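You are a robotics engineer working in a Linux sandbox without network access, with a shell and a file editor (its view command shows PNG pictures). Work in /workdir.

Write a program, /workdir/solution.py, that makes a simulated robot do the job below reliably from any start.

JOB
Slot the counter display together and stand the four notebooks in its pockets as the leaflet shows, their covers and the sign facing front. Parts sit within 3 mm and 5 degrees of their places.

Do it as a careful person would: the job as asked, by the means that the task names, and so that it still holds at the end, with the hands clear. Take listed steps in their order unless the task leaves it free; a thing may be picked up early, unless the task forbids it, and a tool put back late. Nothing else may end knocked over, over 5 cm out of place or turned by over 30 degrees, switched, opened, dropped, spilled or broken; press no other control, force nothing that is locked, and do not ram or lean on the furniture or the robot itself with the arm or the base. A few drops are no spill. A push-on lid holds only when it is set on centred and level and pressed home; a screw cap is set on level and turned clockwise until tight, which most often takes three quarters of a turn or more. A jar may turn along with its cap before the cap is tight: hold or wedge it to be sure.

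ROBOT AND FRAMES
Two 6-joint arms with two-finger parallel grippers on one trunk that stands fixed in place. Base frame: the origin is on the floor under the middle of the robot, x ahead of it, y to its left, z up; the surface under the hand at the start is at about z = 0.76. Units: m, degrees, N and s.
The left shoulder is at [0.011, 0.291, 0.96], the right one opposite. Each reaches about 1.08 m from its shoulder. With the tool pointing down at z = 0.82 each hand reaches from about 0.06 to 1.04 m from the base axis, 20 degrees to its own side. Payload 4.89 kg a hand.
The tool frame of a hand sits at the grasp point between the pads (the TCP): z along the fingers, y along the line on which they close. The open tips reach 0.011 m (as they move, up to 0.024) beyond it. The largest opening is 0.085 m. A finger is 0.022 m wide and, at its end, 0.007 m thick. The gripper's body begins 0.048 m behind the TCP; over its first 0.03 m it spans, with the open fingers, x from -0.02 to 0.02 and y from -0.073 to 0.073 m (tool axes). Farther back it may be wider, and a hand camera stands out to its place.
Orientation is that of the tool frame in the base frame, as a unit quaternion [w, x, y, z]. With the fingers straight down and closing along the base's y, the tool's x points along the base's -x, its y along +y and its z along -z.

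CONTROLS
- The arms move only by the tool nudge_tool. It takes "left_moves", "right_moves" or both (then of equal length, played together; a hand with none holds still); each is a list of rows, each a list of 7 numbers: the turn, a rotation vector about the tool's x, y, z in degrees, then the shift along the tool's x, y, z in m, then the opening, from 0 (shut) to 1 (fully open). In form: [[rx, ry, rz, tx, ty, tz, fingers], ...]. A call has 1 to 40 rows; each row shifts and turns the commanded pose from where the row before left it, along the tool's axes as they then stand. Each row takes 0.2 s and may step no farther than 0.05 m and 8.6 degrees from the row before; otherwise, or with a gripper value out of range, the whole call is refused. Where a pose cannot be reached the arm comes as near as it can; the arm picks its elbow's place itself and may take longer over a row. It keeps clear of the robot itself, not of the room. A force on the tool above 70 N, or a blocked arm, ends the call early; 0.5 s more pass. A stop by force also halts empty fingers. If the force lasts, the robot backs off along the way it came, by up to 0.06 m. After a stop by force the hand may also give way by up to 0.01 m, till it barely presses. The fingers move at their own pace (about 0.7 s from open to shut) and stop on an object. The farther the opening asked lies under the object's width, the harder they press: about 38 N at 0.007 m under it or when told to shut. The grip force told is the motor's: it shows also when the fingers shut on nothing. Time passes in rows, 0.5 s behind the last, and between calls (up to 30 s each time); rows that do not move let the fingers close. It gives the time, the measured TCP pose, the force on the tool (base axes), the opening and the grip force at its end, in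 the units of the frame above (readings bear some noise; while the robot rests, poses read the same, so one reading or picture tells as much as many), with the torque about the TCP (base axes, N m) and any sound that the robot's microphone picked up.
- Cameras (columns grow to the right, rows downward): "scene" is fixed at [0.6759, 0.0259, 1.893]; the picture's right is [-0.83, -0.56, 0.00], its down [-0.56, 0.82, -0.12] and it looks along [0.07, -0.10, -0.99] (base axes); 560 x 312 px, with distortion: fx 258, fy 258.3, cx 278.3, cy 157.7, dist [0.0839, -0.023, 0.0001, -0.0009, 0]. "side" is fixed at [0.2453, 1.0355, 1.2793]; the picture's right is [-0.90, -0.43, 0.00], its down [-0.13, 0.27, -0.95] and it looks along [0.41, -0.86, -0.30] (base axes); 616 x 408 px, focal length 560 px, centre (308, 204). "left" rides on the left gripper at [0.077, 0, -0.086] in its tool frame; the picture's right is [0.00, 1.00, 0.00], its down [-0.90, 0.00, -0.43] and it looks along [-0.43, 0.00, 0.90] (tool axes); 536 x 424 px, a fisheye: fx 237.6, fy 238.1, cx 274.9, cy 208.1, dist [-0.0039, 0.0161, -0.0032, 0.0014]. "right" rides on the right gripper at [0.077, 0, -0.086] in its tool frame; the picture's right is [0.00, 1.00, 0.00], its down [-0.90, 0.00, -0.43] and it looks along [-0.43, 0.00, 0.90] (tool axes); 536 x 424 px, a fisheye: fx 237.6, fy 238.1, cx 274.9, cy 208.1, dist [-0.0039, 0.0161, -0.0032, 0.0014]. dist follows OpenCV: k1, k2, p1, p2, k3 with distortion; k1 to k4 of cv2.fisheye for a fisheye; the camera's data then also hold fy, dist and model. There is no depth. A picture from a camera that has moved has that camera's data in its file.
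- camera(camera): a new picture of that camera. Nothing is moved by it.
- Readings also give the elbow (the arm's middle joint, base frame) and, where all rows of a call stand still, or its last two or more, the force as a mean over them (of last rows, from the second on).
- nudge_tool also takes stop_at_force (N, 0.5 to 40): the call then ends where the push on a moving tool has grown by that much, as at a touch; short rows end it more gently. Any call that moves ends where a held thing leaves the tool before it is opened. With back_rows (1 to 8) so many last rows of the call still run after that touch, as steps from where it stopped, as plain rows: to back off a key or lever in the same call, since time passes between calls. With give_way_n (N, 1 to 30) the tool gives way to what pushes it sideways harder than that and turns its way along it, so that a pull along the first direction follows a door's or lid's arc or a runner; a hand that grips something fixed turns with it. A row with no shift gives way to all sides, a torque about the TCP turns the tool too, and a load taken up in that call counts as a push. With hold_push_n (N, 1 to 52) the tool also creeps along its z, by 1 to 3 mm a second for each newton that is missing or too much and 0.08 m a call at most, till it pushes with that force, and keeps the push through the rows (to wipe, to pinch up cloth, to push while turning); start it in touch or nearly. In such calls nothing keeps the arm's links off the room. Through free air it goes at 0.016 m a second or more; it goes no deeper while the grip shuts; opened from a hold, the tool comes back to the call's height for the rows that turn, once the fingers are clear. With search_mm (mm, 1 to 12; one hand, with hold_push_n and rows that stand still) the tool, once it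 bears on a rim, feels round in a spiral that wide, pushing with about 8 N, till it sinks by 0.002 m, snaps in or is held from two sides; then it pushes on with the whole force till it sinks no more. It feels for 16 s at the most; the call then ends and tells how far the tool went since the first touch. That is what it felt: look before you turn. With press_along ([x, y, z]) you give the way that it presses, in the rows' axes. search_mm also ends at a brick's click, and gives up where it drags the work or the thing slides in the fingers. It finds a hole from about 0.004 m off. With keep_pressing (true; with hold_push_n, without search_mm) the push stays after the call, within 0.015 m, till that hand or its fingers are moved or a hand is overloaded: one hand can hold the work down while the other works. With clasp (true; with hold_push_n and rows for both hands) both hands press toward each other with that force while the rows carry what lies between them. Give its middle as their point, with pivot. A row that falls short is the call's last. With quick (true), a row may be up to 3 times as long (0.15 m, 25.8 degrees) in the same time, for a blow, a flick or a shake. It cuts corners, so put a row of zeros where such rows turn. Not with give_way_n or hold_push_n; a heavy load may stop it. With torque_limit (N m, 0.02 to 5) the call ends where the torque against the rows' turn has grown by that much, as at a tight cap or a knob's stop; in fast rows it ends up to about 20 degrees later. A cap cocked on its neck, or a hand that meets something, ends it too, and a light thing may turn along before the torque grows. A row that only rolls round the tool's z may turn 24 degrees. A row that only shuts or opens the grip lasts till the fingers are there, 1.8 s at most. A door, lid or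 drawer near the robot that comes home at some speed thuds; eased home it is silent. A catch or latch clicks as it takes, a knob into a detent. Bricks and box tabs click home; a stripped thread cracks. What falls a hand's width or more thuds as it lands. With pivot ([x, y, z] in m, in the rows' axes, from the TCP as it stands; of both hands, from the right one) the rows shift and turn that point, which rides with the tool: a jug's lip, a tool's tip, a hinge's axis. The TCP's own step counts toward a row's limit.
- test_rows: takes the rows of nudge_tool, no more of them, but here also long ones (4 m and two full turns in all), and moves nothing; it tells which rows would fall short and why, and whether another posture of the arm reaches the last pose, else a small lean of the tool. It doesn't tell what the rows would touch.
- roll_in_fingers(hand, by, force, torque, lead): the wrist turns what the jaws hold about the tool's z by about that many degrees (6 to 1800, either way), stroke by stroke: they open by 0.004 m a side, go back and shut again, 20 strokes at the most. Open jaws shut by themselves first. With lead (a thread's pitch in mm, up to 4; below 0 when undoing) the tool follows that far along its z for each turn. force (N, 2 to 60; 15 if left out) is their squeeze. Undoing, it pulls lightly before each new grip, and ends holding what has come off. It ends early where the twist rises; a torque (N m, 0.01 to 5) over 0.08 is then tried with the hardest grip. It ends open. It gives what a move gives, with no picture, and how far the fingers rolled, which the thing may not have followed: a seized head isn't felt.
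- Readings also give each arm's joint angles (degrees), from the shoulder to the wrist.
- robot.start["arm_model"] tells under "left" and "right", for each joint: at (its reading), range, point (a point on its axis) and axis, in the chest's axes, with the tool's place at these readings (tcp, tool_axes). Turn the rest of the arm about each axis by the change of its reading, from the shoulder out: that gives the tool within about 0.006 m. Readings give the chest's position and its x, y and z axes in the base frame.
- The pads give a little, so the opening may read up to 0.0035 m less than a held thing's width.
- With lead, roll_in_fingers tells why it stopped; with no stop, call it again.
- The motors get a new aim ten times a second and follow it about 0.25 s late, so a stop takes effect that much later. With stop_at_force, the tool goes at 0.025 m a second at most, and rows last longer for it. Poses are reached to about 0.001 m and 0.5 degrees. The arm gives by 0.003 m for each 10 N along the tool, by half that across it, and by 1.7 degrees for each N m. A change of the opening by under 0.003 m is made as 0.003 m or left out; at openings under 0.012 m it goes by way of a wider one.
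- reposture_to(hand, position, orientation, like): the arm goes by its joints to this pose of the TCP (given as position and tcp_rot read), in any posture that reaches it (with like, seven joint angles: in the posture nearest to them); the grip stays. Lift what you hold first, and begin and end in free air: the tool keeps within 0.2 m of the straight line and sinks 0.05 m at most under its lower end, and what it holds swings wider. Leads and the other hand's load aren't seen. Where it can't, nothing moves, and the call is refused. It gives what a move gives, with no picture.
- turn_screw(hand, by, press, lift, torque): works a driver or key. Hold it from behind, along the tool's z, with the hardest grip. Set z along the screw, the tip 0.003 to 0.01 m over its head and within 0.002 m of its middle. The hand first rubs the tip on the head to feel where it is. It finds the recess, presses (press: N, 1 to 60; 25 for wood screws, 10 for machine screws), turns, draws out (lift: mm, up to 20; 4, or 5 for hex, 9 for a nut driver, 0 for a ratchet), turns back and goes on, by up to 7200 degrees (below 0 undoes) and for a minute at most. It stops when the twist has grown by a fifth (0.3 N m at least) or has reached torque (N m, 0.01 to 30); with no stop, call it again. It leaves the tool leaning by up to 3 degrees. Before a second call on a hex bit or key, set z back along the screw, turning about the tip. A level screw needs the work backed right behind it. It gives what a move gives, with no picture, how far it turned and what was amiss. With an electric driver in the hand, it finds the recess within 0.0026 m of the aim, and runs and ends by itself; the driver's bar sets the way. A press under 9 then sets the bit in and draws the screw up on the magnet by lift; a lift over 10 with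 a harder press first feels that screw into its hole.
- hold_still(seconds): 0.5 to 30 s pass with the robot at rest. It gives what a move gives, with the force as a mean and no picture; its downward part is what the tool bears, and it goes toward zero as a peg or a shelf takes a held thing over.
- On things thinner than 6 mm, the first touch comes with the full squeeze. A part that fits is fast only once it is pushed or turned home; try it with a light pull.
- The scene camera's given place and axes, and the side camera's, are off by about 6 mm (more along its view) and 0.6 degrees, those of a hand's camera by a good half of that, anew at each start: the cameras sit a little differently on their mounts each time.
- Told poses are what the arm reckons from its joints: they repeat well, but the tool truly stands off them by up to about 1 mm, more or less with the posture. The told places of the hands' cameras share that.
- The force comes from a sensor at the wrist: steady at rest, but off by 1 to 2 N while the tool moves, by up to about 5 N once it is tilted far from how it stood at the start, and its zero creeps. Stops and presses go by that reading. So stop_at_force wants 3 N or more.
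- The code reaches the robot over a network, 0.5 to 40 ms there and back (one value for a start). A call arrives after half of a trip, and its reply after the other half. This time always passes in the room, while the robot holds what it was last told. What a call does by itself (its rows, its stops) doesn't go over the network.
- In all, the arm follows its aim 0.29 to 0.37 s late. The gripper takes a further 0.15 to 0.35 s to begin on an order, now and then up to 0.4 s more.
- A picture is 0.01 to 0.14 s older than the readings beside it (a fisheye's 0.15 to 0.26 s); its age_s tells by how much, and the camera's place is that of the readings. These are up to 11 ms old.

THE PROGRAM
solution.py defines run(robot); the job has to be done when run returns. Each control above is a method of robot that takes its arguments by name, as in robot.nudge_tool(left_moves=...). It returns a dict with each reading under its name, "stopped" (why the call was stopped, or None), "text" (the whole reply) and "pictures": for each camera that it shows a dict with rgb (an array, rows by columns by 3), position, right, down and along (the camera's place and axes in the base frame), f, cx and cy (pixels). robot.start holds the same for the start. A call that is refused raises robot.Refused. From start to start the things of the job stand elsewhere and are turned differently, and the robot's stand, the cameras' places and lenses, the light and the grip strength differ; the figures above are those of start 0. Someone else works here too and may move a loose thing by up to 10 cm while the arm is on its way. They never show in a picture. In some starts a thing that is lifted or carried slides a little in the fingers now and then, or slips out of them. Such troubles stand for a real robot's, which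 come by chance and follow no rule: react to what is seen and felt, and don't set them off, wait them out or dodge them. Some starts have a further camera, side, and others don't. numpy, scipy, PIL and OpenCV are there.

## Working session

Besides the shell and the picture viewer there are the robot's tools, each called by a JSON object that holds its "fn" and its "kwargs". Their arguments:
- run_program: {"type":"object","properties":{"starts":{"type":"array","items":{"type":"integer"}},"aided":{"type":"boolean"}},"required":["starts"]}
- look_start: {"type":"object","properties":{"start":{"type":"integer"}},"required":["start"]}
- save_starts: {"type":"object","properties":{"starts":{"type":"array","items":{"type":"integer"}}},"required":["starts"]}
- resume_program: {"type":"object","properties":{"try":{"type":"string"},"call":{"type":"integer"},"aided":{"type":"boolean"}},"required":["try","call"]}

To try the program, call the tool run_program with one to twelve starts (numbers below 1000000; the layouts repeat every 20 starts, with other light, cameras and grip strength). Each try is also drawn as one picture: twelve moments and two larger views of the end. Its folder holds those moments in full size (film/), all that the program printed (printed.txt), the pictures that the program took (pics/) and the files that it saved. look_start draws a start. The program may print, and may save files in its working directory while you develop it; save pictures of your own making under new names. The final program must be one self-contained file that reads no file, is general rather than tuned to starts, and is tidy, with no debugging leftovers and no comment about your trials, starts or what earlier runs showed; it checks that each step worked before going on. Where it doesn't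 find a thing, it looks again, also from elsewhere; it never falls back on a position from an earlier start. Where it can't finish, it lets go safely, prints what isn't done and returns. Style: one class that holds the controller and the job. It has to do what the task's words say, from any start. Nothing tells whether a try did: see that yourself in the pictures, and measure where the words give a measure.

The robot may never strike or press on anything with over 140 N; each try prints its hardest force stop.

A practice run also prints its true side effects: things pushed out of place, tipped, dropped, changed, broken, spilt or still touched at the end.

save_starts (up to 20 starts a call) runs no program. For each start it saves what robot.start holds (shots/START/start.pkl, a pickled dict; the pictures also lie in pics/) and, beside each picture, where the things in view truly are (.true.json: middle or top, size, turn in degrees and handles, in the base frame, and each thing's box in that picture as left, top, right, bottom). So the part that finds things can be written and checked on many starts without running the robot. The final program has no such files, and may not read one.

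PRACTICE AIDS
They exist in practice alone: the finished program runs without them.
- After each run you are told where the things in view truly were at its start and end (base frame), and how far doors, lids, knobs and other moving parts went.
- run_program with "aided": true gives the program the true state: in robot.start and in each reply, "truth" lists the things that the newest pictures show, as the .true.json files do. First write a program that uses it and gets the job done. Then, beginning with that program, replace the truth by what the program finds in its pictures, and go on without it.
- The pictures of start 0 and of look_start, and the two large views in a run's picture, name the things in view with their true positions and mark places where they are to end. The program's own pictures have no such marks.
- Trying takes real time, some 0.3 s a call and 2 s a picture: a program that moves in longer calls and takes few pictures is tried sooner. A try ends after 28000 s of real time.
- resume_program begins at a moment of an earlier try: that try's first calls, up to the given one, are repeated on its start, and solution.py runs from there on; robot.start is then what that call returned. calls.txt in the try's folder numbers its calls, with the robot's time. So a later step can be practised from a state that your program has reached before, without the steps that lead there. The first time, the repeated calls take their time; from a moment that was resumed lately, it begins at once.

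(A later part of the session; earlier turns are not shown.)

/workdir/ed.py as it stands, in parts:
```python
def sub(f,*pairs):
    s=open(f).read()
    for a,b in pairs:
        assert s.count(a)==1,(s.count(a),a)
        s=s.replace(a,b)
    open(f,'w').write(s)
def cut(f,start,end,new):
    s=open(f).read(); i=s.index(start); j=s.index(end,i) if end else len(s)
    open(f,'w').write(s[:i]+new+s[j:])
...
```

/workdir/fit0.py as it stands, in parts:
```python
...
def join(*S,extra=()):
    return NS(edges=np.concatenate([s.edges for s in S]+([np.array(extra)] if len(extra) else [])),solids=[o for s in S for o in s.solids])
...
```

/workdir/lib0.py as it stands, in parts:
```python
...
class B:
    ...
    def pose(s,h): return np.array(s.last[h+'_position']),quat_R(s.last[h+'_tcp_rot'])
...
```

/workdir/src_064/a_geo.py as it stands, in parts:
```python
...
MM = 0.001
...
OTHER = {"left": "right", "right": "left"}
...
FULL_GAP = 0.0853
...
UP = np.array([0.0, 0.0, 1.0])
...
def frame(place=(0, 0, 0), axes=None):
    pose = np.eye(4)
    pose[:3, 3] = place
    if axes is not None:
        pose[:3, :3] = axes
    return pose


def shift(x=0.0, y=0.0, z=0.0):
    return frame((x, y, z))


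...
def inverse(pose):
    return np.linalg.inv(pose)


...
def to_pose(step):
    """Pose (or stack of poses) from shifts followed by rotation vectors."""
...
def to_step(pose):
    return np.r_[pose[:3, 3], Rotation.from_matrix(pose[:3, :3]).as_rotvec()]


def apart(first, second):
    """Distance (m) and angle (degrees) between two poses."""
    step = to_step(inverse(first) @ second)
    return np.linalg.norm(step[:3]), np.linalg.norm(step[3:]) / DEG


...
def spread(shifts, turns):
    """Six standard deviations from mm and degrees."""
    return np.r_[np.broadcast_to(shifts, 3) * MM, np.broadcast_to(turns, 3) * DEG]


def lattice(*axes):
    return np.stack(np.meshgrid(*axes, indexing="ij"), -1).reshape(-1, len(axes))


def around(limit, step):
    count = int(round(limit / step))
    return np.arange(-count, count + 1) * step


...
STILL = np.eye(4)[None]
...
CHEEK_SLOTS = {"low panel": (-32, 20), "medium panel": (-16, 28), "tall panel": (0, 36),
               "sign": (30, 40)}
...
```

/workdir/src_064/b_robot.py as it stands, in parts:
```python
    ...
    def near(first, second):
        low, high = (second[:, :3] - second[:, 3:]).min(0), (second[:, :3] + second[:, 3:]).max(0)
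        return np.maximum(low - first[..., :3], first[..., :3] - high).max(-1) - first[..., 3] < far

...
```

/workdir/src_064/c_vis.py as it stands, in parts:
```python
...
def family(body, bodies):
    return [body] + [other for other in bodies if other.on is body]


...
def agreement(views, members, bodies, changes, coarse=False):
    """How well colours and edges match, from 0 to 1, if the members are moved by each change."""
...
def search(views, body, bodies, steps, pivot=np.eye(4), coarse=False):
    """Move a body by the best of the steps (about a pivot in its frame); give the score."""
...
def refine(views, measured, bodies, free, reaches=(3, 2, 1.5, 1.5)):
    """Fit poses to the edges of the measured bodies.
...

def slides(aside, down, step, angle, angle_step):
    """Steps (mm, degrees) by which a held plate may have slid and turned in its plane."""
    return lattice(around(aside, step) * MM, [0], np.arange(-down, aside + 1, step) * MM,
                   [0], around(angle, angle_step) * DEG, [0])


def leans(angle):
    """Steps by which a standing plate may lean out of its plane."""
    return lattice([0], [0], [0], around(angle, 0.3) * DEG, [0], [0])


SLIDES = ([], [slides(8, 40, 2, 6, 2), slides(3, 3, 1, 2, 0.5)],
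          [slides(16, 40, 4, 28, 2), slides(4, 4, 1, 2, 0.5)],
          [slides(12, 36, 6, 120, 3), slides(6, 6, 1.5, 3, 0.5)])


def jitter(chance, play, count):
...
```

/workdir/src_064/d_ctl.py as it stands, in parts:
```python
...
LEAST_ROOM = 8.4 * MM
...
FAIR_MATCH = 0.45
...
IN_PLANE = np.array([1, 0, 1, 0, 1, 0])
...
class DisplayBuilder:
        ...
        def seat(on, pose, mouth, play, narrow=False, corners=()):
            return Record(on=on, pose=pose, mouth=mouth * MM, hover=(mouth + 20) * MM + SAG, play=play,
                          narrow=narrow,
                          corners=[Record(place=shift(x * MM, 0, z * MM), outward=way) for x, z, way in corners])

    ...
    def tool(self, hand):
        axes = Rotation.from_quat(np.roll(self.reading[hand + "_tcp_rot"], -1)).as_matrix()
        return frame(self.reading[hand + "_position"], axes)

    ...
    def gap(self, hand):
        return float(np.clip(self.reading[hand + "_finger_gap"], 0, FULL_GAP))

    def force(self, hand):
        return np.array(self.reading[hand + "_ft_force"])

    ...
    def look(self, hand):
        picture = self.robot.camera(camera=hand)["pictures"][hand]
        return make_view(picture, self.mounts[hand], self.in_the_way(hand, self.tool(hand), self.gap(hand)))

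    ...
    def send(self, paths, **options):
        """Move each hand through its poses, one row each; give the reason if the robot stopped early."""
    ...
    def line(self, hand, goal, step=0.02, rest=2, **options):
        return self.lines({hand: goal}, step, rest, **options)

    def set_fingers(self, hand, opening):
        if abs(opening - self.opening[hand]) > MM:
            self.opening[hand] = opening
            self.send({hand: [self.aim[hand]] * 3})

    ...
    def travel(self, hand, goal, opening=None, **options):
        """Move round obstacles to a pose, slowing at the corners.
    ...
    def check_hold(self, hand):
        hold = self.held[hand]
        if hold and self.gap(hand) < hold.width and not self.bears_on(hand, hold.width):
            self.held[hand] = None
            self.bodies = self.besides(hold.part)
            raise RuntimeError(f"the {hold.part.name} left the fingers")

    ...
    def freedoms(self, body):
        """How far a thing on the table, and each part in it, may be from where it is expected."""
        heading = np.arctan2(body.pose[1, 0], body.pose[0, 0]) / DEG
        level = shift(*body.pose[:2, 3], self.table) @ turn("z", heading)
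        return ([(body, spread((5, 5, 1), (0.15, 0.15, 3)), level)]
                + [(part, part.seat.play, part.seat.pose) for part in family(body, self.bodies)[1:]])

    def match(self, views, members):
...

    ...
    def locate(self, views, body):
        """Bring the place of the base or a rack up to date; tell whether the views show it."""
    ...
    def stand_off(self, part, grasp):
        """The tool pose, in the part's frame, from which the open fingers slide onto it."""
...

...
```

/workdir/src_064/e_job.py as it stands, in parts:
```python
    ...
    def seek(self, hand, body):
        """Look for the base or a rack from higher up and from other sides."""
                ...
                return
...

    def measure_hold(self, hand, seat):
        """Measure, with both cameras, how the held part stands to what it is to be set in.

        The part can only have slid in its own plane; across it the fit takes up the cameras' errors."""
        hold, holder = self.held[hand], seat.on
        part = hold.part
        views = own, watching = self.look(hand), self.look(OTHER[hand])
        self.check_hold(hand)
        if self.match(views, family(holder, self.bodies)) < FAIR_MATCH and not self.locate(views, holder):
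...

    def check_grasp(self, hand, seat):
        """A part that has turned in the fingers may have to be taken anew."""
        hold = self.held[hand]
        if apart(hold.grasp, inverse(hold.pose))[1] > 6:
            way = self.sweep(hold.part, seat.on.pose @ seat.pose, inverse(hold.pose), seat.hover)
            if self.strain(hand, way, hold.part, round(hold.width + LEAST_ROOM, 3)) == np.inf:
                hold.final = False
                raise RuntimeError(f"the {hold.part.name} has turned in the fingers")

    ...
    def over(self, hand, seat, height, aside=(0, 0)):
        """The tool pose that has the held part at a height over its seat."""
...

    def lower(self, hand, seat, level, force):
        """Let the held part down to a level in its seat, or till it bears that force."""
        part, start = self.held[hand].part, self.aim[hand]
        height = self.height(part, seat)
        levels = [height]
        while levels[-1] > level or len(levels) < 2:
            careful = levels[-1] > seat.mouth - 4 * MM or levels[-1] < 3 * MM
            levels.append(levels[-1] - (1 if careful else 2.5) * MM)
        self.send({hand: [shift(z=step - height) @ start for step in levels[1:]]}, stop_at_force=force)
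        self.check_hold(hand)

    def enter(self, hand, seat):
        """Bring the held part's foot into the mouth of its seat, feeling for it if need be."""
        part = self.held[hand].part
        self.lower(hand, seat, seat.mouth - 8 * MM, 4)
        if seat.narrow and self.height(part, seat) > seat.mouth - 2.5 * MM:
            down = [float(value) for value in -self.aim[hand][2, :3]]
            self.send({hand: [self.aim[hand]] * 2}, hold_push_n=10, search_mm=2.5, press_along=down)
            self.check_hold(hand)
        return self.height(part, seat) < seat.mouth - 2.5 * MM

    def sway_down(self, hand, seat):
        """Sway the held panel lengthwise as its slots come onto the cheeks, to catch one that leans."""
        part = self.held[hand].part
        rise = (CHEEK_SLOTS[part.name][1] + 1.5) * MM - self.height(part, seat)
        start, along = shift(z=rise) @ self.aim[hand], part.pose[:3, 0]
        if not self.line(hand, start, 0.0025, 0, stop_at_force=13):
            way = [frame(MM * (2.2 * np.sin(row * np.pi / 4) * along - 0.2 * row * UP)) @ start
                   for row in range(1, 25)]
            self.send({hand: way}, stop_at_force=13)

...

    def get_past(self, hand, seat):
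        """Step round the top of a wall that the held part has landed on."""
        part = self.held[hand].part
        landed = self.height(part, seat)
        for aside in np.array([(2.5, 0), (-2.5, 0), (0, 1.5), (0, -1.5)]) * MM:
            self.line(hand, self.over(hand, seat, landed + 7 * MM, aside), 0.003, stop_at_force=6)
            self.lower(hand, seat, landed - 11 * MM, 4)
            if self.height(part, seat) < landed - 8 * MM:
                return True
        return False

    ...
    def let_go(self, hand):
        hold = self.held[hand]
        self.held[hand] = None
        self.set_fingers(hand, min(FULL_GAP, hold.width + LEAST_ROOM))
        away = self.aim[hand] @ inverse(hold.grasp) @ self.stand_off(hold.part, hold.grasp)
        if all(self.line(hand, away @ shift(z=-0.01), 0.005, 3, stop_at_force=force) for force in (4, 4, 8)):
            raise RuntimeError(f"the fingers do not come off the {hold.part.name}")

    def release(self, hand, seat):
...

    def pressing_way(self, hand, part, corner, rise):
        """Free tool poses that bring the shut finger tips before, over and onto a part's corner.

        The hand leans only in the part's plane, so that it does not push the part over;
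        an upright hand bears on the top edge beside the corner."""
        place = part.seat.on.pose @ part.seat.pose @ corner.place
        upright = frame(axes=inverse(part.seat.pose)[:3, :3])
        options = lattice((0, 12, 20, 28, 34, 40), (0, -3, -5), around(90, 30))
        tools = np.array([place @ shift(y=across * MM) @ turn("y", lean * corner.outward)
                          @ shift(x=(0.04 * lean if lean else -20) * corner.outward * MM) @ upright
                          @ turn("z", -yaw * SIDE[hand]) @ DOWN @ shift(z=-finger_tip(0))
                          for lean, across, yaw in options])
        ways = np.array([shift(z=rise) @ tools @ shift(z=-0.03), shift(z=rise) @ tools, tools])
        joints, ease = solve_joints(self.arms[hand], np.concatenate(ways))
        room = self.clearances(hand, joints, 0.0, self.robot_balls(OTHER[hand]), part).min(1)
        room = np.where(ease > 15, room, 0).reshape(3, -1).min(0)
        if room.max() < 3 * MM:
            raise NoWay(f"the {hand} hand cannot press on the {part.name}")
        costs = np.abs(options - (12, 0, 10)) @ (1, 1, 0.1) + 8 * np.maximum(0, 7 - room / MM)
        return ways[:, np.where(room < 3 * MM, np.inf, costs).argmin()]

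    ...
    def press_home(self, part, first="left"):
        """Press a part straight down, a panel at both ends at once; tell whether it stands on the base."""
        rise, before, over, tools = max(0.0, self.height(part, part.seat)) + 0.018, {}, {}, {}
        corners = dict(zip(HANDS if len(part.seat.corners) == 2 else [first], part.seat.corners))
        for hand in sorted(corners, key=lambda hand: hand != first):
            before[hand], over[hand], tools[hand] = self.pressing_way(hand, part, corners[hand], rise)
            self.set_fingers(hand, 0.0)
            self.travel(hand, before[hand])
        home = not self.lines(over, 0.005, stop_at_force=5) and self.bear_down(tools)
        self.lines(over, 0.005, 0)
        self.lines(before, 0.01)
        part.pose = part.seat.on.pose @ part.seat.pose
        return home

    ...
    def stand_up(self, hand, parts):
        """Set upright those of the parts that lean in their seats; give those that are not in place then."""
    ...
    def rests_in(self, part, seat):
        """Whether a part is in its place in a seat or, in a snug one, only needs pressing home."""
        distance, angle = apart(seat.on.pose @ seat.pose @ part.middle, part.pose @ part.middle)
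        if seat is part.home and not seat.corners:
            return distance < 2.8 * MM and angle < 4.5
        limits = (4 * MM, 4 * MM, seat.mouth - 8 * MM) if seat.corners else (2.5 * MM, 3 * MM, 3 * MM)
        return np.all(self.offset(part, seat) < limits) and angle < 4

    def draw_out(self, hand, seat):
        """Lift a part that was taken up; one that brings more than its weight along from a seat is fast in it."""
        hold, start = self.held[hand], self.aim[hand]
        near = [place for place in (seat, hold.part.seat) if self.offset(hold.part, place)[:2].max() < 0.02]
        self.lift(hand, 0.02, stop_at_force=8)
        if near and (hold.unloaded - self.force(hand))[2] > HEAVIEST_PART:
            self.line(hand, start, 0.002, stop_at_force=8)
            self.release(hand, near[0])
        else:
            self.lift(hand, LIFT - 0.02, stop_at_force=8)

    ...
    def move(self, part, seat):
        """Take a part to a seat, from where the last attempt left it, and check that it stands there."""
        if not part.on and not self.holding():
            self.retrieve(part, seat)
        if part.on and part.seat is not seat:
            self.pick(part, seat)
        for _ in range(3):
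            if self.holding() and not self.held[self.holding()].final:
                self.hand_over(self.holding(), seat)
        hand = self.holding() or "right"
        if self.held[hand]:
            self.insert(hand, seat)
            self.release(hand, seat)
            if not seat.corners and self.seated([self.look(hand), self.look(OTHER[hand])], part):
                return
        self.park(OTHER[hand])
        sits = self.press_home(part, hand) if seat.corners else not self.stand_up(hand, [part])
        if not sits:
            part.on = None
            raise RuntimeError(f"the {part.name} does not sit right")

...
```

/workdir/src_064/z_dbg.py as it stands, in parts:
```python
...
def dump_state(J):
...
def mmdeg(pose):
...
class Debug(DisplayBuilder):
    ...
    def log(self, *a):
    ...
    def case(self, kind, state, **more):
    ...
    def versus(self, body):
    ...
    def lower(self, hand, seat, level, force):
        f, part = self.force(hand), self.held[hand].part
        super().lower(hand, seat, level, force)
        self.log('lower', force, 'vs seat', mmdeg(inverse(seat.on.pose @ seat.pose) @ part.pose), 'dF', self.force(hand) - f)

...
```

{"fn": "resume_program", "kwargs": {"try": "064_start202", "call": 182, "aided": true}}

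```text
start 202: the program ran to its end; ended at 477 s after 1 calls; force stops 0; side effects: display medium is still touched; picture: runs/076_start202/film.png
truly, at the start (base frame, m): plywood cheek middle [0.782, -0.276, 0.816], turned -127.0 degrees; plywood cheek middle [0.758, -0.308, 0.816], turned -127.0 degrees; plywood cheek middle [0.734, -0.34, 0.816], turned -127.0 degrees; low cross panel middle [0.717, 0.218, 0.795], turned -83.0 degrees; medium cross panel middle [0.767, 0.224, 0.808], turned -83.0 degrees; tall cross panel middle [0.816, 0.229, 0.82], turned -83.0 degrees; display sign middle [0.863, 0.235, 0.881], turned -83.0 degrees; green display notebook middle [0.662, -0.452, 0.841], turned -98.0 degrees; purple display notebook middle [0.712, -0.459, 0.841], turned -98.0 degrees; red display notebook middle [0.761, -0.466, 0.841], turned -98.0 degrees; orange display notebook middle [0.811, -0.472, 0.841], turned -98.0 degrees; notebook holder middle [0.737, -0.462, 0.781], turned -98.0 degrees; cheek holder middle [0.758, -0.308, 0.773], turned -127.0 degrees; panel holder middle [0.792, 0.227, 0.775], turned -83.0 degrees
truly, at the end (base frame, m): plywood cheek middle [0.8, 0.023, 0.812], turned -90.0 degrees; plywood cheek middle [0.8, -0.08, 0.812], turned -90.0 degrees; plywood cheek middle [0.8, -0.184, 0.812], turned -90.0 degrees; low cross panel middle [0.768, -0.08, 0.809], turned -90.0 degrees; medium cross panel middle [0.784, -0.084, 0.848], turned -90.0 degrees; tall cross panel middle [0.816, 0.229, 0.82], turned -83.0 degrees; display sign middle [0.863, 0.235, 0.881], turned -83.0 degrees; green display notebook middle [0.662, -0.452, 0.841], turned -98.0 degrees; purple display notebook middle [0.712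, -0.459, 0.841], turned -98.0 degrees; red display notebook middle [0.761, -0.466, 0.841], turned -98.0 degrees; orange display notebook middle [0.811, -0.472, 0.841], turned -98.0 degrees; display base middle [0.8, -0.08, 0.785], turned -90.0 degrees; panel holder middle [0.792, 0.227, 0.775], turned -83.0 degrees; cheek holder middle [0.758, -0.309, 0.773], turned -127.0 degrees; leaflet middle [1.044, -0.247, 0.893], turned -82.0 degrees
['left_position: [0.7843, -0.0111, 0.8956]', 'left_ft_force: [0.2, -0.3, -0.4]', 'left_wrist_torque: [0.02, -0.04, -0.01]', 'left_finger_gap: 0.004', 'left_grasp_force: 18.8']
plywood cheek [0.8, 0.023, 0.812] -90.0 0 [0.764, 0.86]
plywood cheek [0.8, -0.08, 0.812] -90.0 0 [0.764, 0.86]
plywood cheek [0.8, -0.184, 0.812] -90.0 1 [0.764, 0.86]
low cross panel [0.768, -0.08, 0.809] -90.0 2 [0.78, 0.839]
medium cross panel [0.784, -0.084, 0.848] -90.0 0 [0.808, 0.888]
tall cross panel [0.816, 0.229, 0.82] -83.0 0 [0.768, 0.873]
display base [0.8, -0.08, 0.785] -90.0 0 [0.76, 0.81]
cheek holder [0.758, -0.309, 0.773] -127.0 0 [0.76, 0.786]
```

{"fn": "resume_program", "kwargs": {"try": "064_start203", "call": 55, "aided": true}}

```text
start 203: the program ran to its end; ended at 142 s after 1 calls; force stops 0; side effects: none; picture: runs/077_start203/film.png
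truly, at the start (base frame, m): plywood cheek middle [0.754, -0.147, 0.816], turned -91.0 degrees; plywood cheek middle [0.753, -0.187, 0.816], turned -91.0 degrees; plywood cheek middle [0.753, -0.227, 0.816], turned -91.0 degrees; low cross panel middle [0.574, 0.33, 0.795], turned -95.0 degrees; medium cross panel middle [0.624, 0.326, 0.808], turned -95.0 degrees; tall cross panel middle [0.674, 0.321, 0.82], turned -95.0 degrees; display sign middle [0.721, 0.316, 0.881], turned -95.0 degrees; green display notebook middle [0.773, -0.376, 0.841], turned -74.0 degrees; purple display notebook middle [0.821, -0.362, 0.841], turned -74.0 degrees; red display notebook middle [0.869, -0.348, 0.841], turned -74.0 degrees; orange display notebook middle [0.917, -0.334, 0.841], turned -74.0 degrees; cheek holder middle [0.753, -0.187, 0.773], turned -91.0 degrees; notebook holder middle [0.845, -0.355, 0.781], turned -74.0 degrees; panel holder middle [0.649, 0.323, 0.775], turned -95.0 degrees; display base middle [0.75, 0.02, 0.785], turned -90.0 degrees
truly, at the end (base frame, m): plywood cheek middle [0.75, 0.124, 0.822], turned -90.0 degrees; plywood cheek middle [0.753, -0.187, 0.816], turned -91.0 degrees; plywood cheek middle [0.752, -0.227, 0.816], turned -91.0 degrees; low cross panel middle [0.574, 0.33, 0.795], turned -95.0 degrees; medium cross panel middle [0.624, 0.326, 0.808], turned -95.0 degrees; tall cross panel middle [0.674, 0.321, 0.82], turned -95.0 degrees; display sign middle [0.721, 0.316, 0.881], turned -95.0 degrees; green display notebook middle [0.773, -0.376, 0.841], turned -74.0 degrees; purple display notebook middle [0.821, -0.362, 0.841], turned -74.0 degrees; red display notebook middle [0.869, -0.348, 0.841], turned -74.0 degrees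; orange display notebook middle [0.917, -0.334, 0.841], turned -74.0 degrees; display base middle [0.748, 0.02, 0.785], turned -89.0 degrees; panel holder middle [0.649, 0.323, 0.775], turned -95.0 degrees; cheek holder middle [0.753, -0.187, 0.773], turned -91.0 degrees; leaflet middle [1.062, -0.042, 0.893], turned -86.0 degrees
['left_position: [0.8082, 0.2494, 0.9042]', 'left_ft_force: [0.6, -0.3, -1.3]', 'left_wrist_torque: [-0.2, 0.09, -0.05]', 'left_finger_gap: 0.0853', 'left_grasp_force: 0.1']
plywood cheek [0.75, 0.124, 0.822] -90.0 6 [0.769, 0.874]
plywood cheek [0.753, -0.187, 0.816] -91.0 0 [0.768, 0.864]
plywood cheek [0.752, -0.227, 0.816] -91.0 0 [0.768, 0.864]
low cross panel [0.574, 0.33, 0.795] -95.0 0 [0.768, 0.823]
medium cross panel [0.624, 0.326, 0.808] -95.0 0 [0.768, 0.848]
tall cross panel [0.674, 0.321, 0.82] -95.0 0 [0.768, 0.873]
display base [0.748, 0.02, 0.785] -89.0 0 [0.76, 0.81]
cheek holder [0.753, -0.187, 0.773] -91.0 0 [0.76, 0.786]
```

{"fn": "resume_program", "kwargs": {"try": "064_start203", "call": 62, "aided": true}}

```text
start 203: the program ran to its end; ended at 162 s after 1 calls; force stops 0; side effects: none; picture: runs/078_start203/film.png
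truly, at the start (base frame, m): plywood cheek middle [0.754, -0.147, 0.816], turned -91.0 degrees; plywood cheek middle [0.753, -0.187, 0.816], turned -91.0 degrees; plywood cheek middle [0.753, -0.227, 0.816], turned -91.0 degrees; low cross panel middle [0.574, 0.33, 0.795], turned -95.0 degrees; medium cross panel middle [0.624, 0.326, 0.808], turned -95.0 degrees; tall cross panel middle [0.674, 0.321, 0.82], turned -95.0 degrees; display sign middle [0.721, 0.316, 0.881], turned -95.0 degrees; green display notebook middle [0.773, -0.376, 0.841], turned -74.0 degrees; purple display notebook middle [0.821, -0.362, 0.841], turned -74.0 degrees; red display notebook middle [0.869, -0.348, 0.841], turned -74.0 degrees; orange display notebook middle [0.917, -0.334, 0.841], turned -74.0 degrees; cheek holder middle [0.753, -0.187, 0.773], turned -91.0 degrees; notebook holder middle [0.845, -0.355, 0.781], turned -74.0 degrees; panel holder middle [0.649, 0.323, 0.775], turned -95.0 degrees; display base middle [0.75, 0.02, 0.785], turned -90.0 degrees
truly, at the end (base frame, m): plywood cheek middle [0.753, 0.123, 0.82], turned -90.0 degrees; plywood cheek middle [0.753, -0.187, 0.816], turned -91.0 degrees; plywood cheek middle [0.752, -0.227, 0.816], turned -91.0 degrees; low cross panel middle [0.574, 0.33, 0.795], turned -95.0 degrees; medium cross panel middle [0.624, 0.326, 0.808], turned -95.0 degrees; tall cross panel middle [0.674, 0.321, 0.82], turned -95.0 degrees; display sign middle [0.721, 0.316, 0.881], turned -95.0 degrees; green display notebook middle [0.773, -0.376, 0.841], turned -74.0 degrees; purple display notebook middle [0.821, -0.362, 0.841], turned -74.0 degrees; red display notebook middle [0.869, -0.348, 0.841], turned -74.0 degrees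; orange display notebook middle [0.917, -0.334, 0.841], turned -74.0 degrees; display base middle [0.748, 0.02, 0.785], turned -89.0 degrees; panel holder middle [0.649, 0.323, 0.775], turned -95.0 degrees; cheek holder middle [0.753, -0.187, 0.773], turned -91.0 degrees; leaflet middle [1.062, -0.042, 0.893], turned -86.0 degrees
['left_position: [0.4495, 0.3595, 1.1201]', 'left_ft_force: [0.6, 0.7, -0.4]', 'left_wrist_torque: [-0.09, 0.04, 0.01]', 'left_finger_gap: 0.0853', 'left_grasp_force: 0.0']
plywood cheek [0.753, 0.123, 0.82] -90.0 10 [0.764, 0.875]
plywood cheek [0.753, -0.187, 0.816] -91.0 0 [0.768, 0.864]
plywood cheek [0.752, -0.227, 0.816] -91.0 0 [0.768, 0.864]
low cross panel [0.574, 0.33, 0.795] -95.0 0 [0.768, 0.823]
medium cross panel [0.624, 0.326, 0.808] -95.0 0 [0.768, 0.848]
tall cross panel [0.674, 0.321, 0.82] -95.0 0 [0.768, 0.873]
display base [0.748, 0.02, 0.785] -89.0 0 [0.76, 0.81]
cheek holder [0.753, -0.187, 0.773] -91.0 0 [0.76, 0.786]
```

```bash
cd /workdir && cat > t_push.py <<'E'
import glob,re,sys
import numpy as np
for f in sorted(sum([glob.glob('runs/%s*/log.txt'%p) for p in sys.argv[1:]],[])):
    L=open(f).read().split('\n'); out=[]; cur=None; g=None; gf=None
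    for l in L:
        m=re.search(r'=== MOVE (.*?) to (\w+)',l)
        if m: cur=[m.group(1)[:3]+m.group(1).split()[-1][0],'',[],[]] if m.group(2)=='base' and 'notebook' not in m.group(1) else None; out+= [cur] if cur else []
        if '=== SETTLE' in l: cur=None
        if not cur: continue
        m=re.search(r'\] grip \w+ x (-?\d+) z (-?\d+) lean (-?\d+).*force ([\d.]+)',l)
        if m: cur[1]='x%s z%s'%(m.group(1),m.group(2)); gf=gf or m.group(4)
        m=re.search(r'\] lower 13 vs seat \[(.*?)\] \[(.*?)\] dF \[(.*?)\]',l)
        if m: cur[2].append('h%.0f dF%.0f'%(float(m.group(1).split()[2]),float(m.group(3).split()[2])))
        m=re.search(r'\] press \[.*?\] \[(.*?)\]',l)
        if m:
            F=[float(x.split()[2]) for x in re.findall(r'F \[(.*?)\]',l)]
            cur[3].append('%.0f/%.0f'%(np.mean([float(x) for x in m.group(1).split()]),sum(F)))
    print(f[5:17],gf,' | '.join('%s %s %s p%s'%(c[0],c[1],','.join(c[2]),','.join(c[3])) for c in out if c[2]))
E
python3 t_push.py 043 046 056 057 058 060 | cut -c1-420
```

```text
043_start102 30.9 lefc x12 z-7 h1 dF5 p-2/10 | midc x12 z-7 h1 dF6 p-2/12 | rigc x6 z-15 h1 dF6 p-2/12 | lowp x-20 z0 h-1 dF3 p-0/34 | medp x-70 z3 h2 dF9 p-0/34 | talp x0 z3 h1 dF9 p-0/33 | sigs x20 z-19 h1 dF9 p0/36
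043_start103 33.1 lefc x12 z-7 h0 dF8 p-2/10 | midc x12 z-7 h0 dF6 p-3/11 | rigc x6 z-15 h0 dF6 p-3/11 | lowp x20 z0 h2 dF9 p-0/30 | medp x20 z3 h16 dF-4 p1/38,1/48,0/58 | talp x0 z3 h1 dF8 p-1/31 | sigs x0 z-32 h1 dF6 p-0/30
043_start104 34.2 lefc x12 z-7 h0 dF7 p-3/11 | midc x12 z-7 h0 dF6 p-3/10 | rigc x6 z-15 h-0 dF4 p-2/11 | lowp x-20 z0 h11 dF-2 p-0/33 | medp x-20 z3 h5 dF-2 p-0/31 | talp x0 z3 h2 dF9 p-0/34
043_start105 28.6 lefc x12 z-7 h0 dF4 p-3/11 | midc x12 z-7 h0 dF5 p-2/10 | rigc x6 z-15 h-0 dF4 p-3/10 | lowp x20 z0 h9 dF-0 p11/5,-0/48 | medp x-20 z3 h23 dF0 p-1/32 | talp x0 z3 h6 dF1 p-0/30 | sigs x0 z-4 h0 dF10 p1/32
043_start106 34.6 lefc x12 z-7 h1 dF8 p-2/11 | midc x12 z-7 h1 dF7 p-3/12 | rigc x6 z-15 h1 dF5 p-2/13 | lowp x20 z0 h1 dF8 p-1/33 | medp x20 z3 h18 dF-3 p2/43,1/51,-1/54 | talp x0 z3 h1 dF7 p-0/34 | sigs x0 z-36 h1 dF6 p0/33
043_start107 16.9 lefc x12 z-7 h0 dF4 p-3/12 | midc x12 z-7 h0 dF4 p-3/10 | rigc x6 z-15 h2 dF8 p-3/11 | lowp x-20 z0 h13 dF1 p12/4,11/6,10/6,9/4 | medp x20 z3 h15 dF-2 p-1/34 | talp x0 z3 h13 dF-3 p-0/32 | sigs x0 z0 h1 dF6 p0/34
043_start108 28.1 lefc x0 z-19 h1 dF5 p-3/10 | midc x0 z-19 h0 dF4 p-4/7 | rigc x6 z-15 h0 dF6 p-3/8 | lowp x20 z0 h2 dF8 p1/35,1/43,0/53 | medp x20 z3 h12 dF-1 p0/28 | talp x-40 z3 h34 dF-3 p1/33,0/40 | sigs x-80 z-36 h1 dF10 p-0/28
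043_start109 31.5 lefc x12 z-11 h1 dF6 p-2/13 | midc x12 z-7 h0 dF5 p-3/11 | rigc x6 z-15 h-0 dF4 p-4/10 | lowp x20 z0 h1 dF6 p-1/30 | medp x20 z3 h2 dF6 p-1/30 | talp x0 z3 h1 dF6 p-0/33
046_start110 22.7 lefc x0 z-19 h0 dF4 p-2/12 | midc x12 z-7 h1 dF6 p-2/11 | rigc x6 z-15 h2 dF7 p-3/13 | lowp x20 z0 h-0 dF7 p-1/29 | medp x20 z3 h15 dF-2 p1/39,0/44 | talp x-20 z3 h13 dF-2 p2/38,-0/42 | sigs x0 z-4 h0 dF4 p1/35,1/44,1/53,1/67
046_start111 19.8 lefc x12 z-7 h1 dF6 p-3/9 | midc x12 z-7 h0 dF5 p-2/12 | rigc x6 z-15 h0 dF5 p-3/12 | lowp x20 z0 h8 dF-0 p10/4,-2/43 | medp x20 z3 h13 dF-6 p-1/31 | talp x0 z3 h26 dF-4 p-1/32 | sigs x0 z-4 h-0 dF8 p0/36,0/45,0/55,0/68
046_start112 16.2 lefc x12 z-7 h2 dF6 p-3/10 | midc x12 z-7 h0 dF5 p-3/13 | rigc x12 z-7 h0 dF5 p-3/13 | lowp x20 z0 h9 dF-2 p9/3,-1/44 | medp x20 z3 h0 dF6 p-1/33 | talp x0 z3 h1 dF8 p-1/31 | sigs x-10 z-47 h0 dF3 p0/31
046_start113 34.7 lefc x12 z-7 h0 dF8 p-2/15 | midc x12 z-7 h-0 dF3 p-2/14 | rigc x6 z-15 h0 dF6 p-3/12 | lowp x20 z0 h6 dF1 p0/36 | medp x20 z3 h13 dF-4 p2/44,1/52,0/60 | talp x0 z3 h17 dF-2 p1/40,0/48 | sigs x0 z0 h1 dF8 p0/36
046_start114 25.1 lefc x0 z-19 h1 dF4 p-2/12 | midc x12 z-7 h1 dF6 p-3/9 | rigc x6 z-15 h1 dF6 p-3/13 | lowp x-20 z0 h-1 dF6 p-0/36 | medp x-20 z3 h20 dF-2 p-0/33 | talp x0 z3 h28 dF0 p1/41 | sigs x0 z-32 h1 dF7 p0/36
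046_start117 34.1 lefc x12 z-7 h1 dF5 p-3/12 | midc x12 z-7 h0 dF5 p-3/10 | rigc x12 z-7 h0 dF5 p-3/12 | lowp x20 z0 h2 dF9 p-1/32 | medp x-20 z3 h18 dF-4 p-1/34 | talp x0 z3 h2 dF8 p-0/35
046_start118 31.2 lefc x0 z-19 h3 dF6 p-2/12 | midc x12 z-7 h0 dF5 p-2/14 | rigc x6 z-15 h0 dF7 p-3/13 | lowp x20 z0 h2 dF7 p-1/29 | medp x20 z3 h14 dF-4 p-1/28 | talp x-20 z3 h17 dF1 p2/40,2/49,1/57,-0/67 | sigs x0 z-4 h-0 dF9 p0/31
046_start124 19.6 lefc x12 z-7 h0 dF6 p-3/12 | midc x12 z-7 h3 dF9 p-9/1 | midc x0 z-19 h2 dF6 p-3/9 | rigc x6 z-15 h0 dF4 p-3/12 | lowp x-20 z0 h1 dF6 p-0/33 | medp x-20 z3 h16 dF-4 p-0/29 | talp x0 z3 h27 dF-2 p1/35,1/43 | sigs x-10 z-19 h2 dF11 p0/34
056_start130 16.6 lefc x0 z-19 h1 dF3 p-2/12 | midc x12 z-7 h0 dF5 p-3/13 | rigc x6 z-15 h0 dF5 p-3/9 | lowp x20 z0 h-1 dF5 p-1/31 | medp x20 z3 h4 dF-1 p-1/30 | talp x-20 z3 h7 dF2 p-0/30 | sigs x0 z-4 h0 dF6 p1/30
056_start131 37.4 lefc x12 z-7 h0 dF3 p-2/11 | midc x12 z-7 h0 dF4 p-2/12 | rigc x6 z-15 h0 dF3 p-3/12 | lowp x20 z0 h2 dF7 p-1/31 | medp x20 z3 h15 dF-0 p0/33 | talp x0 z3 h16 dF-2 p1/37,1/47,0/54,-0/66 | sigs x0 z-4 h1 dF7 p1/35
056_start133 32.2 lefc x12 z-7 h1 dF5 p-4/12 | midc x12 z-7 h1 dF5 p-3/13 | rigc x6 z-15 h1 dF6 p-4/10 | lowp x20 z0 h-0 dF7 p-1/33 | medp x20 z3 h15 dF-4 p0/36 | talp x0 z3 h13 dF-3 p1/37,-0/46 | sigs x0 z0 h-0 dF6 p-0/34
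056_start134 32.7 lefc x0 z-19 h1 dF6 p-2/12 | midc x12 z-7 h0 dF4 p-3/10 | rigc x6 z-15 h0 dF5 p-4/10 | lowp x-20 z0 h-0 dF6 p-1/34 | medp x-20 z3 h1 dF9 p0/35,-0/42 | talp x0 z3 h-1 dF2 p-1/30 | sigs x0 z-32 h1 dF5 p0/31
056_start135 18.7 lefc x0 z-15 h0 dF5 p-2/13 | midc x12 z-7 h0 dF4 p-3/12 | rigc x6 z-15 h0 dF4 p-3/11 | lowp x20 z0 h9 dF-3 p11/6,9/5,-1/57 | medp x20 z3 h15 dF-4 p0/34,-0/46 | talp x0 z3 h1 dF6 p-0/31 | sigs x0 z-36 h2 dF9 p0/32
056_start136 19.7 lefc x0 z-23 h3 dF5 p-4/8 | midc x0 z-19 h0 dF4 p-2/10 | rigc x6 z-15 h3 dF6 p-3/9 | lowp x20 z0 h1 dF6 p-0/30 | medp x-20 z3 h0 dF4 p-1/29 | talp x-10 z3 h24 dF-5 p1/32,0/40,0/49 | sigs x-80 z-36 h1 dF7 p0/30
056_start137 26.2 lefc x12 z-7 h-0 dF8 p-3/13 | midc x12 z-7 h0 dF5 p-3/10 | rigc x12 z-7 h0 dF3 p-3/10 | lowp x-20 z0 h-0 dF4 p-0/33 | medp x-20 z3 h-0 dF7 p-0/32 | talp x0 z3 h0 dF7 p-0/32 | sigs x0 z0 h0 dF6 p-0/33
057_start138 40.3 lefc x0 z-19 h1 dF5 p-2/11 | midc x12 z-7 h0 dF4 p-2/11 | rigc x6 z-15 h1 dF5 p-3/10 | lowp x20 z0 h1 dF5 p-1/30 | medp x20 z3 h16 dF-1 p-1/28 | talp x-20 z3 h16 dF1 p1/33,-0/42 | sigs x0 z-4 h1 dF8 p1/34
057_start139 36.2 lefc x12 z-7 h1 dF5 p-3/11
057_start140 26.6 lefc x12 z-7 h1 dF4 p-2/12 | midc x12 z-7 h1 dF6 p-2/11 | rigc x0 z-23 h-0 dF3 p-2/9 | lowp x-30 z0 h-0 dF5 p-1/28 | medp x-30 z3 h-1 dF2 p-1/27 | talp x-110 z3 h-0 dF5 p-1/26 | sigs x-110 z-67 h-0 dF4 p-1/27
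057_start141 32.9 lefc x12 z-7 h1 dF4 p-3/11 | midc x12 z-7 h1 dF5 p-3/13 | rigc x6 z-15 h1 dF5 p-3/12 | lowp x20 z0 h1 dF8 p-1/30 | medp x20 z3 h14 dF-3 p0/35 | talp x0 z3 h18 dF0 p0/34,-0/43 | sigs x0 z-7 h0 dF7 p0/33
058_start142 36.8 lefc x12 z-7 h1 dF3 p-2/12 | midc x12 z-7 h0 dF4 p-2/12 | rigc x6 z-15 h0 dF5 p-3/12 | lowp x-20 z0 h0 dF7 p-0/31 | medp x-70 z3 h0 dF6 p-0/32 | talp x0 z3 h28 dF-2 p-2/30 | sigs x120 z-71 h1 dF6 p0/33
058_start143 29.8 lefc x12 z-7 h1 dF4 p-2/12 | midc x12 z-7 h0 dF6 p-3/13 | rigc x6 z-15 h0 dF6 p-3/13 | lowp x20 z0 h1 dF9 p1/40 | medp x20 z3 h14 dF-4 p1/40,-0/46 | talp x0 z3 h2 dF8 p0/34 | sigs x-100 z-19 h0 dF6 p-0/32
058_start144 31.1 lefc x12 z-7 h1 dF6 p-3/11 | midc x6 z-15 h0 dF6 p-3/12 | rigc x6 z-15 h2 dF7 p-3/9 | lowp x-20 z0 h12 dF-4 p-0/34 | medp x-20 z3 h1 dF6 p1/35 | talp x0 z3 h10 dF-2 p1/36 | sigs x0 z-19 h2 dF8 p0/32
058_start145 23.0 lefc x12 z-7 h1 dF4 p-2/10 | midc x12 z-7 h0 dF6 p-3/10 | rigc x6 z-15 h1 dF5 p-3/10 | lowp x20 z0 h-1 dF6 p0/30 | medp x-20 z3 h1 dF8 p0/33 | talp x0 z3 h25 dF-2 p1/38,1/45,1/53,1/66 | sigs x-10 z-4 h1 dF7 p0/28,0/38,0/48,0/61
058_start146 28.0 lefc x12 z-7 h2 dF5 p-3/10 | midc x12 z-7 h0 dF4 p-3/11 | rigc x6 z-15 h1 dF6 p-3/10 | lowp x20 z0 h1 dF7 p-1/30 | medp x20 z3 h13 dF-4 p-1/28 | talp x0 z3 h8 dF-5 p0/32,0/43 | sigs x0 z-36 h1 dF6 p-1/30
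058_start147 30.1 lefc x12 z-7 h0 dF6 p-3/11 | midc x18 z-3 h0 dF5 p-3/10 | rigc x6 z-15 h0 dF6 p-3/9 | lowp x20 z0 h0 dF7 p-0/34 | medp x20 z3 h14 dF-2 p0/35 | talp x0 z3 h19 dF0 p1/37,0/47
060_start147 29.9 lefc x12 z-7 h0 dF5 p-4/11 | midc x18 z-3 h1 dF6 p-3/10 | rigc x6 z-15 h0 dF5 p-3/11 | lowp x-20 z0 h12 dF-2 p0/37 | medp x20 z3 h15 dF-3 p0/35 | talp x0 z3 h13 dF1 p0/36 | sigs x0 z0 h0 dF9 p-0/33
060_start148 34.2 lefc x0 z-19 h0 dF6 p-3/9 | midc x0 z-19 h1 dF4 p-4/9
060_start149 18.5 lefc x12 z-7 h0 dF5 p-3/9 | midc x12 z-7 h1 dF5 p-3/10 | rigc x6 z-15 h0 dF4 p-4/11 | lowp x20 z0 h1 dF4 p-0/34 | medp x20 z3 h14 dF-4 p0/35 | talp x0 z3 h31 dF1 p-0/34 | sigs x0 z-4 h0 dF4 p-1/31
060_start150 23.4 lefc x36 z-3 h5 dF0 p-3/12 | midc x6 z-15 h1 dF4 p-3/10 | rigc x6 z-15 h0 dF6 p-3/9 | lowp x20 z0 h0 dF5 p | lowp x20 z0 h0 dF5 p-1/30 | medp x20 z3 h12 dF-6 p-0/31 | talp x-10 z3 h13 dF-6 p-0/29 | sigs x-20 z-19 h1 dF7 p-1/26
060_start151 27.1 lefc x12 z-7 h0 dF6 p-2/12 | midc x12 z-7 h0 dF4 p-2/13 | rigc x6 z-15 h1 dF3 p-3/11 | lowp x20 z0 h2 dF7 p-1/34 | medp x20 z3 h12 dF-5 p1/35 | talp x0 z3 h17 dF0 p1/38,0/45 | sigs x0 z-4 h0 dF6 p0/32
060_start152 23.7 lefc x12 z-7 h0 dF4 p-2/10 | midc x12 z-7 h0 dF3 p-3/8 | rigc x12 z-7 h0 dF4 p-4/9 | lowp x20 z0 h2 dF8 p-1/30 | medp x20 z3 h14 dF-2 p-1/32 | talp x0 z3 h28 dF-3 p-0/30 | sigs x10 z-4 h0 dF8 p-0/31
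```

```bash
cd /workdir && cat > e11.py <<'E'
from ed import *
sub(C,('''def slides(aside, down, step, angle, angle_step):
    """Steps (mm, degrees) by which a held plate may have slid and turned in its plane."""
    return lattice(around(aside, step) * MM, [0], np.arange(-down, aside + 1, step) * MM,
''','''def slides(aside, down, step, angle, angle_step, up=0):
    """Steps (mm, degrees) by which a held plate may have slid and turned in its plane."""
    return lattice(around(aside, step) * MM, [0], np.arange(-down, max(aside, up) + 1, step) * MM,
'''),('''          [slides(12, 36, 6, 120, 3), slides(6, 6, 1.5, 3, 0.5)])
''','''          [slides(12, 36, 6, 120, 3), slides(6, 6, 1.5, 3, 0.5)])
PUSHED_BACK = ([], [slides(4, 2, 2, 12, 1.5, up=30), slides(2, 2, 1, 1.5, 0.5)])
'''))
cut(E,'    def measure_hold(self, hand, seat):','    def check_grasp(self, hand, seat):','''    def fit_hold(self, views, hand, holder, stages):
        """Fit the held part to the views of its own and of the watching hand; tell whether they show it.

        The part can only have slid in its own plane; across it the fit takes up the cameras' errors."""
        hold, watching = self.held[hand], views[1]
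        part = hold.part
        start = self.tool(hand) @ inverse(hold.grasp) @ to_pose(to_step(hold.grasp @ hold.pose) * IN_PLANE)
        pivot, results = frame(inverse(hold.pose)[:3, 3]), []
        for searches in stages:
            part.pose = start
            for steps in searches:
                search(views, part, self.bodies, steps, pivot, coarse=True)
            free = self.freedoms(holder) + [(part, spread((5, 0.5, 5), (0.3, 4, 0.3)), part.pose),
                                            (watching, spread(1.5, 0.3), np.eye(4))]
            refine(views, family(holder, self.bodies) + [part], self.bodies, free, (4, 3, 2, 1.5, 1.5))
            colours, edges = agreement([watching], [part], self.bodies, STILL)[:, 0]
            if part.support > 0.52 - 0.02 * len(self.poor_views) and edges > 0.33:
                results.append((part.support + colours + edges - 0.02 * len(searches), part.pose))
            if results and searches:
                break
        if results:
            hold.pose = inverse(self.tool(hand)) @ max(results, key=lambda result: result[0])[1]
        part.pose = self.tool(hand) @ hold.pose
        return bool(results)

    def measure_hold(self, hand, seat):
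        """Measure, with both cameras, how the held part stands to what it is to be set in."""
        part, holder = self.held[hand].part, seat.on
        views = self.look(hand), self.look(OTHER[hand])
        self.check_hold(hand)
        if self.match(views, family(holder, self.bodies)) < FAIR_MATCH and not self.locate(views, holder):
            self.seek(OTHER[hand], holder)
            raise RuntimeError(f"the {holder.name} is not where it was")
        if not self.fit_hold(views, hand, holder, SLIDES):
            self.poor_views.append(views[1])
            raise RuntimeError(f"the {part.name} does not show in the fingers")

''')
cut(E,'    def sway_down(self, hand, seat):','    def get_past(self, hand, seat):','''    def spare_push(self, hand):
        """How much harder a hand may push its part down without letting it slide in the fingers."""
        borne = (self.force(hand) - self.held[hand].unloaded)[2]
        return float(np.clip(0.65 * self.reading[hand + "_grasp_force"] - borne, 3, 13))

    def sway_down(self, hand, seat):
        """Sway the held panel lengthwise as its slots come onto the cheeks, to catch one that leans."""
        part = self.held[hand].part
        rise = (CHEEK_SLOTS[part.name][1] + 1.5) * MM - self.height(part, seat)
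        start, along = shift(z=rise) @ self.aim[hand], part.pose[:3, 0]
        if rise < 5 * MM and not self.line(hand, start, 0.0025, 0, stop_at_force=self.spare_push(hand)):
            way = [frame(MM * (2.2 * np.sin(row * np.pi / 4) * along - 0.2 * row * UP)) @ start
                   for row in range(1, 25)]
            self.send({hand: way}, stop_at_force=self.spare_push(hand))

    def set_right(self, hand, seat):
        """Bring the held part, which is part way in its seat, back into line; tell whether it was out of it."""
        part = self.held[hand].part
        height = self.height(part, seat)
        distance, angle = apart(seat.on.pose @ seat.pose @ shift(z=height), part.pose)
        askew = distance > 1.8 * MM or angle > 2
        if askew:
            self.line(hand, self.over(hand, seat, height + MM), MM, stop_at_force=13)
        return askew

    def push_in(self, hand, seat):
        """Push the held part into a snug seat; tell whether it would stand there by itself.

        A part that gives way in the fingers is set right and pushed again."""
        hold = self.held[hand]
        for _ in range(3):
            if hold.part.name in ("low panel", "medium panel"):
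                self.sway_down(hand, seat)
            deeper = (hold.grasp - inverse(hold.pose))[2, 3]
            self.lower(hand, seat, max(-2 * MM, deeper - 4 * MM), self.spare_push(hand))
            views = self.look(hand), self.look(OTHER[hand])
            if not (self.fit_hold(views, hand, seat.on, PUSHED_BACK) and self.set_right(hand, seat)):
                break
        return self.height(hold.part, seat) < seat.mouth - 8 * MM

''')
sub(E,('''        part = self.held[hand].part
        self.lower(hand, seat, seat.mouth - 8 * MM, 4)
''','''        part, self.held[hand].unloaded = self.held[hand].part, self.force(hand)
        self.lower(hand, seat, seat.mouth - 8 * MM, 4)
'''),
('''        away = self.aim[hand] @ inverse(hold.grasp) @ self.stand_off(hold.part, hold.grasp)
''','''        away = self.aim[hand] @ hold.pose @ self.stand_off(hold.part, inverse(hold.pose))
'''),
('''    def pressing_way(self, hand, part, corner, rise):''','''    def shut_empty(self, hand):
        """Shut the fingers to push with them; from anything still between them they draw back first."""
        for _ in range(3):
            self.set_fingers(hand, 0.0)
            if self.gap(hand) < 2 * MM:
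                return
            self.set_fingers(hand, min(FULL_GAP, self.gap(hand) + LEAST_ROOM))
            self.line(hand, self.aim[hand] @ shift(z=-0.025), 0.005, stop_at_force=6)
        raise RuntimeError(f"the {hand} fingers do not shut")

    def pressing_way(self, hand, part, corner, rise):'''),
('''            self.set_fingers(hand, 0.0)
            self.travel(hand, before[hand])
''','''            self.shut_empty(hand)
            self.travel(hand, before[hand], stop_at_force=12)
'''),
('''        self.set_fingers(hand, 0.0)
        self.travel(hand, shift(z=0.025) @ tool, stop_at_force=12)
''','''        self.shut_empty(hand)
        self.travel(hand, shift(z=0.025) @ tool, stop_at_force=12)
'''),
('''        limits = (4 * MM, 4 * MM, seat.mouth - 8 * MM) if seat.corners''','''        limits = (2.5 * MM, 4 * MM, seat.mouth - 8 * MM) if seat.corners'''),
('''            self.line(hand, start, 0.002, stop_at_force=8)
            self.release(hand, near[0])
''','''            self.line(hand, start, 0.002, stop_at_force=8)
            self.set_right(hand, near[0])
            self.release(hand, near[0])
'''),
('''        sits = self.press_home(part, hand) if seat.corners else not self.stand_up(hand, [part])
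        if not sits:
''','''        sits = not seat.corners or self.press_home(part, hand)
        if sits and len(seat.corners) < 2:
            sits = not self.stand_up(hand, [part])
        if not sits:
'''))
sub(Z,("    def lower(self, hand, seat, level, force):","""    def fit_hold(self, views, hand, holder, stages):
        s, hold = dump_state(self), self.held[hand]
        p, b = hold.pose, holder.pose
        r = super().fit_hold(views, hand, holder, stages)
        if stages is PUSHED_BACK:
            self.case('pushed', s, views=[v.index for v in views], hand=hand)
            part = hold.part
            self.log('pushed' if r else '!!! pushed UNSEEN', part.name, 'vs seat', mmdeg(inverse(holder.pose @ part.home.pose) @ part.pose), '| in hand', mmdeg(inverse(p) @ hold.pose), '| holder', mmdeg(inverse(b) @ holder.pose), 'sup %.2f' % part.support, self.versus(part), 'case', self.ncase)
        return r

    def set_right(self, hand, seat):
        r = super().set_right(hand, seat)
        if r:
            self.log('!!! set_right', self.held[hand].part.name, self.force(hand))
        return r

    def shut_empty(self, hand):
        n = self.robot.n
        super().shut_empty(hand)
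        if self.robot.n > n + 1:
            self.log('!!! shut_empty retried')

    def lower(self, hand, seat, level, force):"""),
("self.log('lower', force, 'vs seat'","self.log('lower', '%.0f' % force, 'vs seat'"))
E
python3 e11.py && python3 build.py && grep -n "travel(hand, before" src/e_job.py
```

```text
2814 lines
360:            self.travel(hand, before[hand], stop_at_force=12)
```

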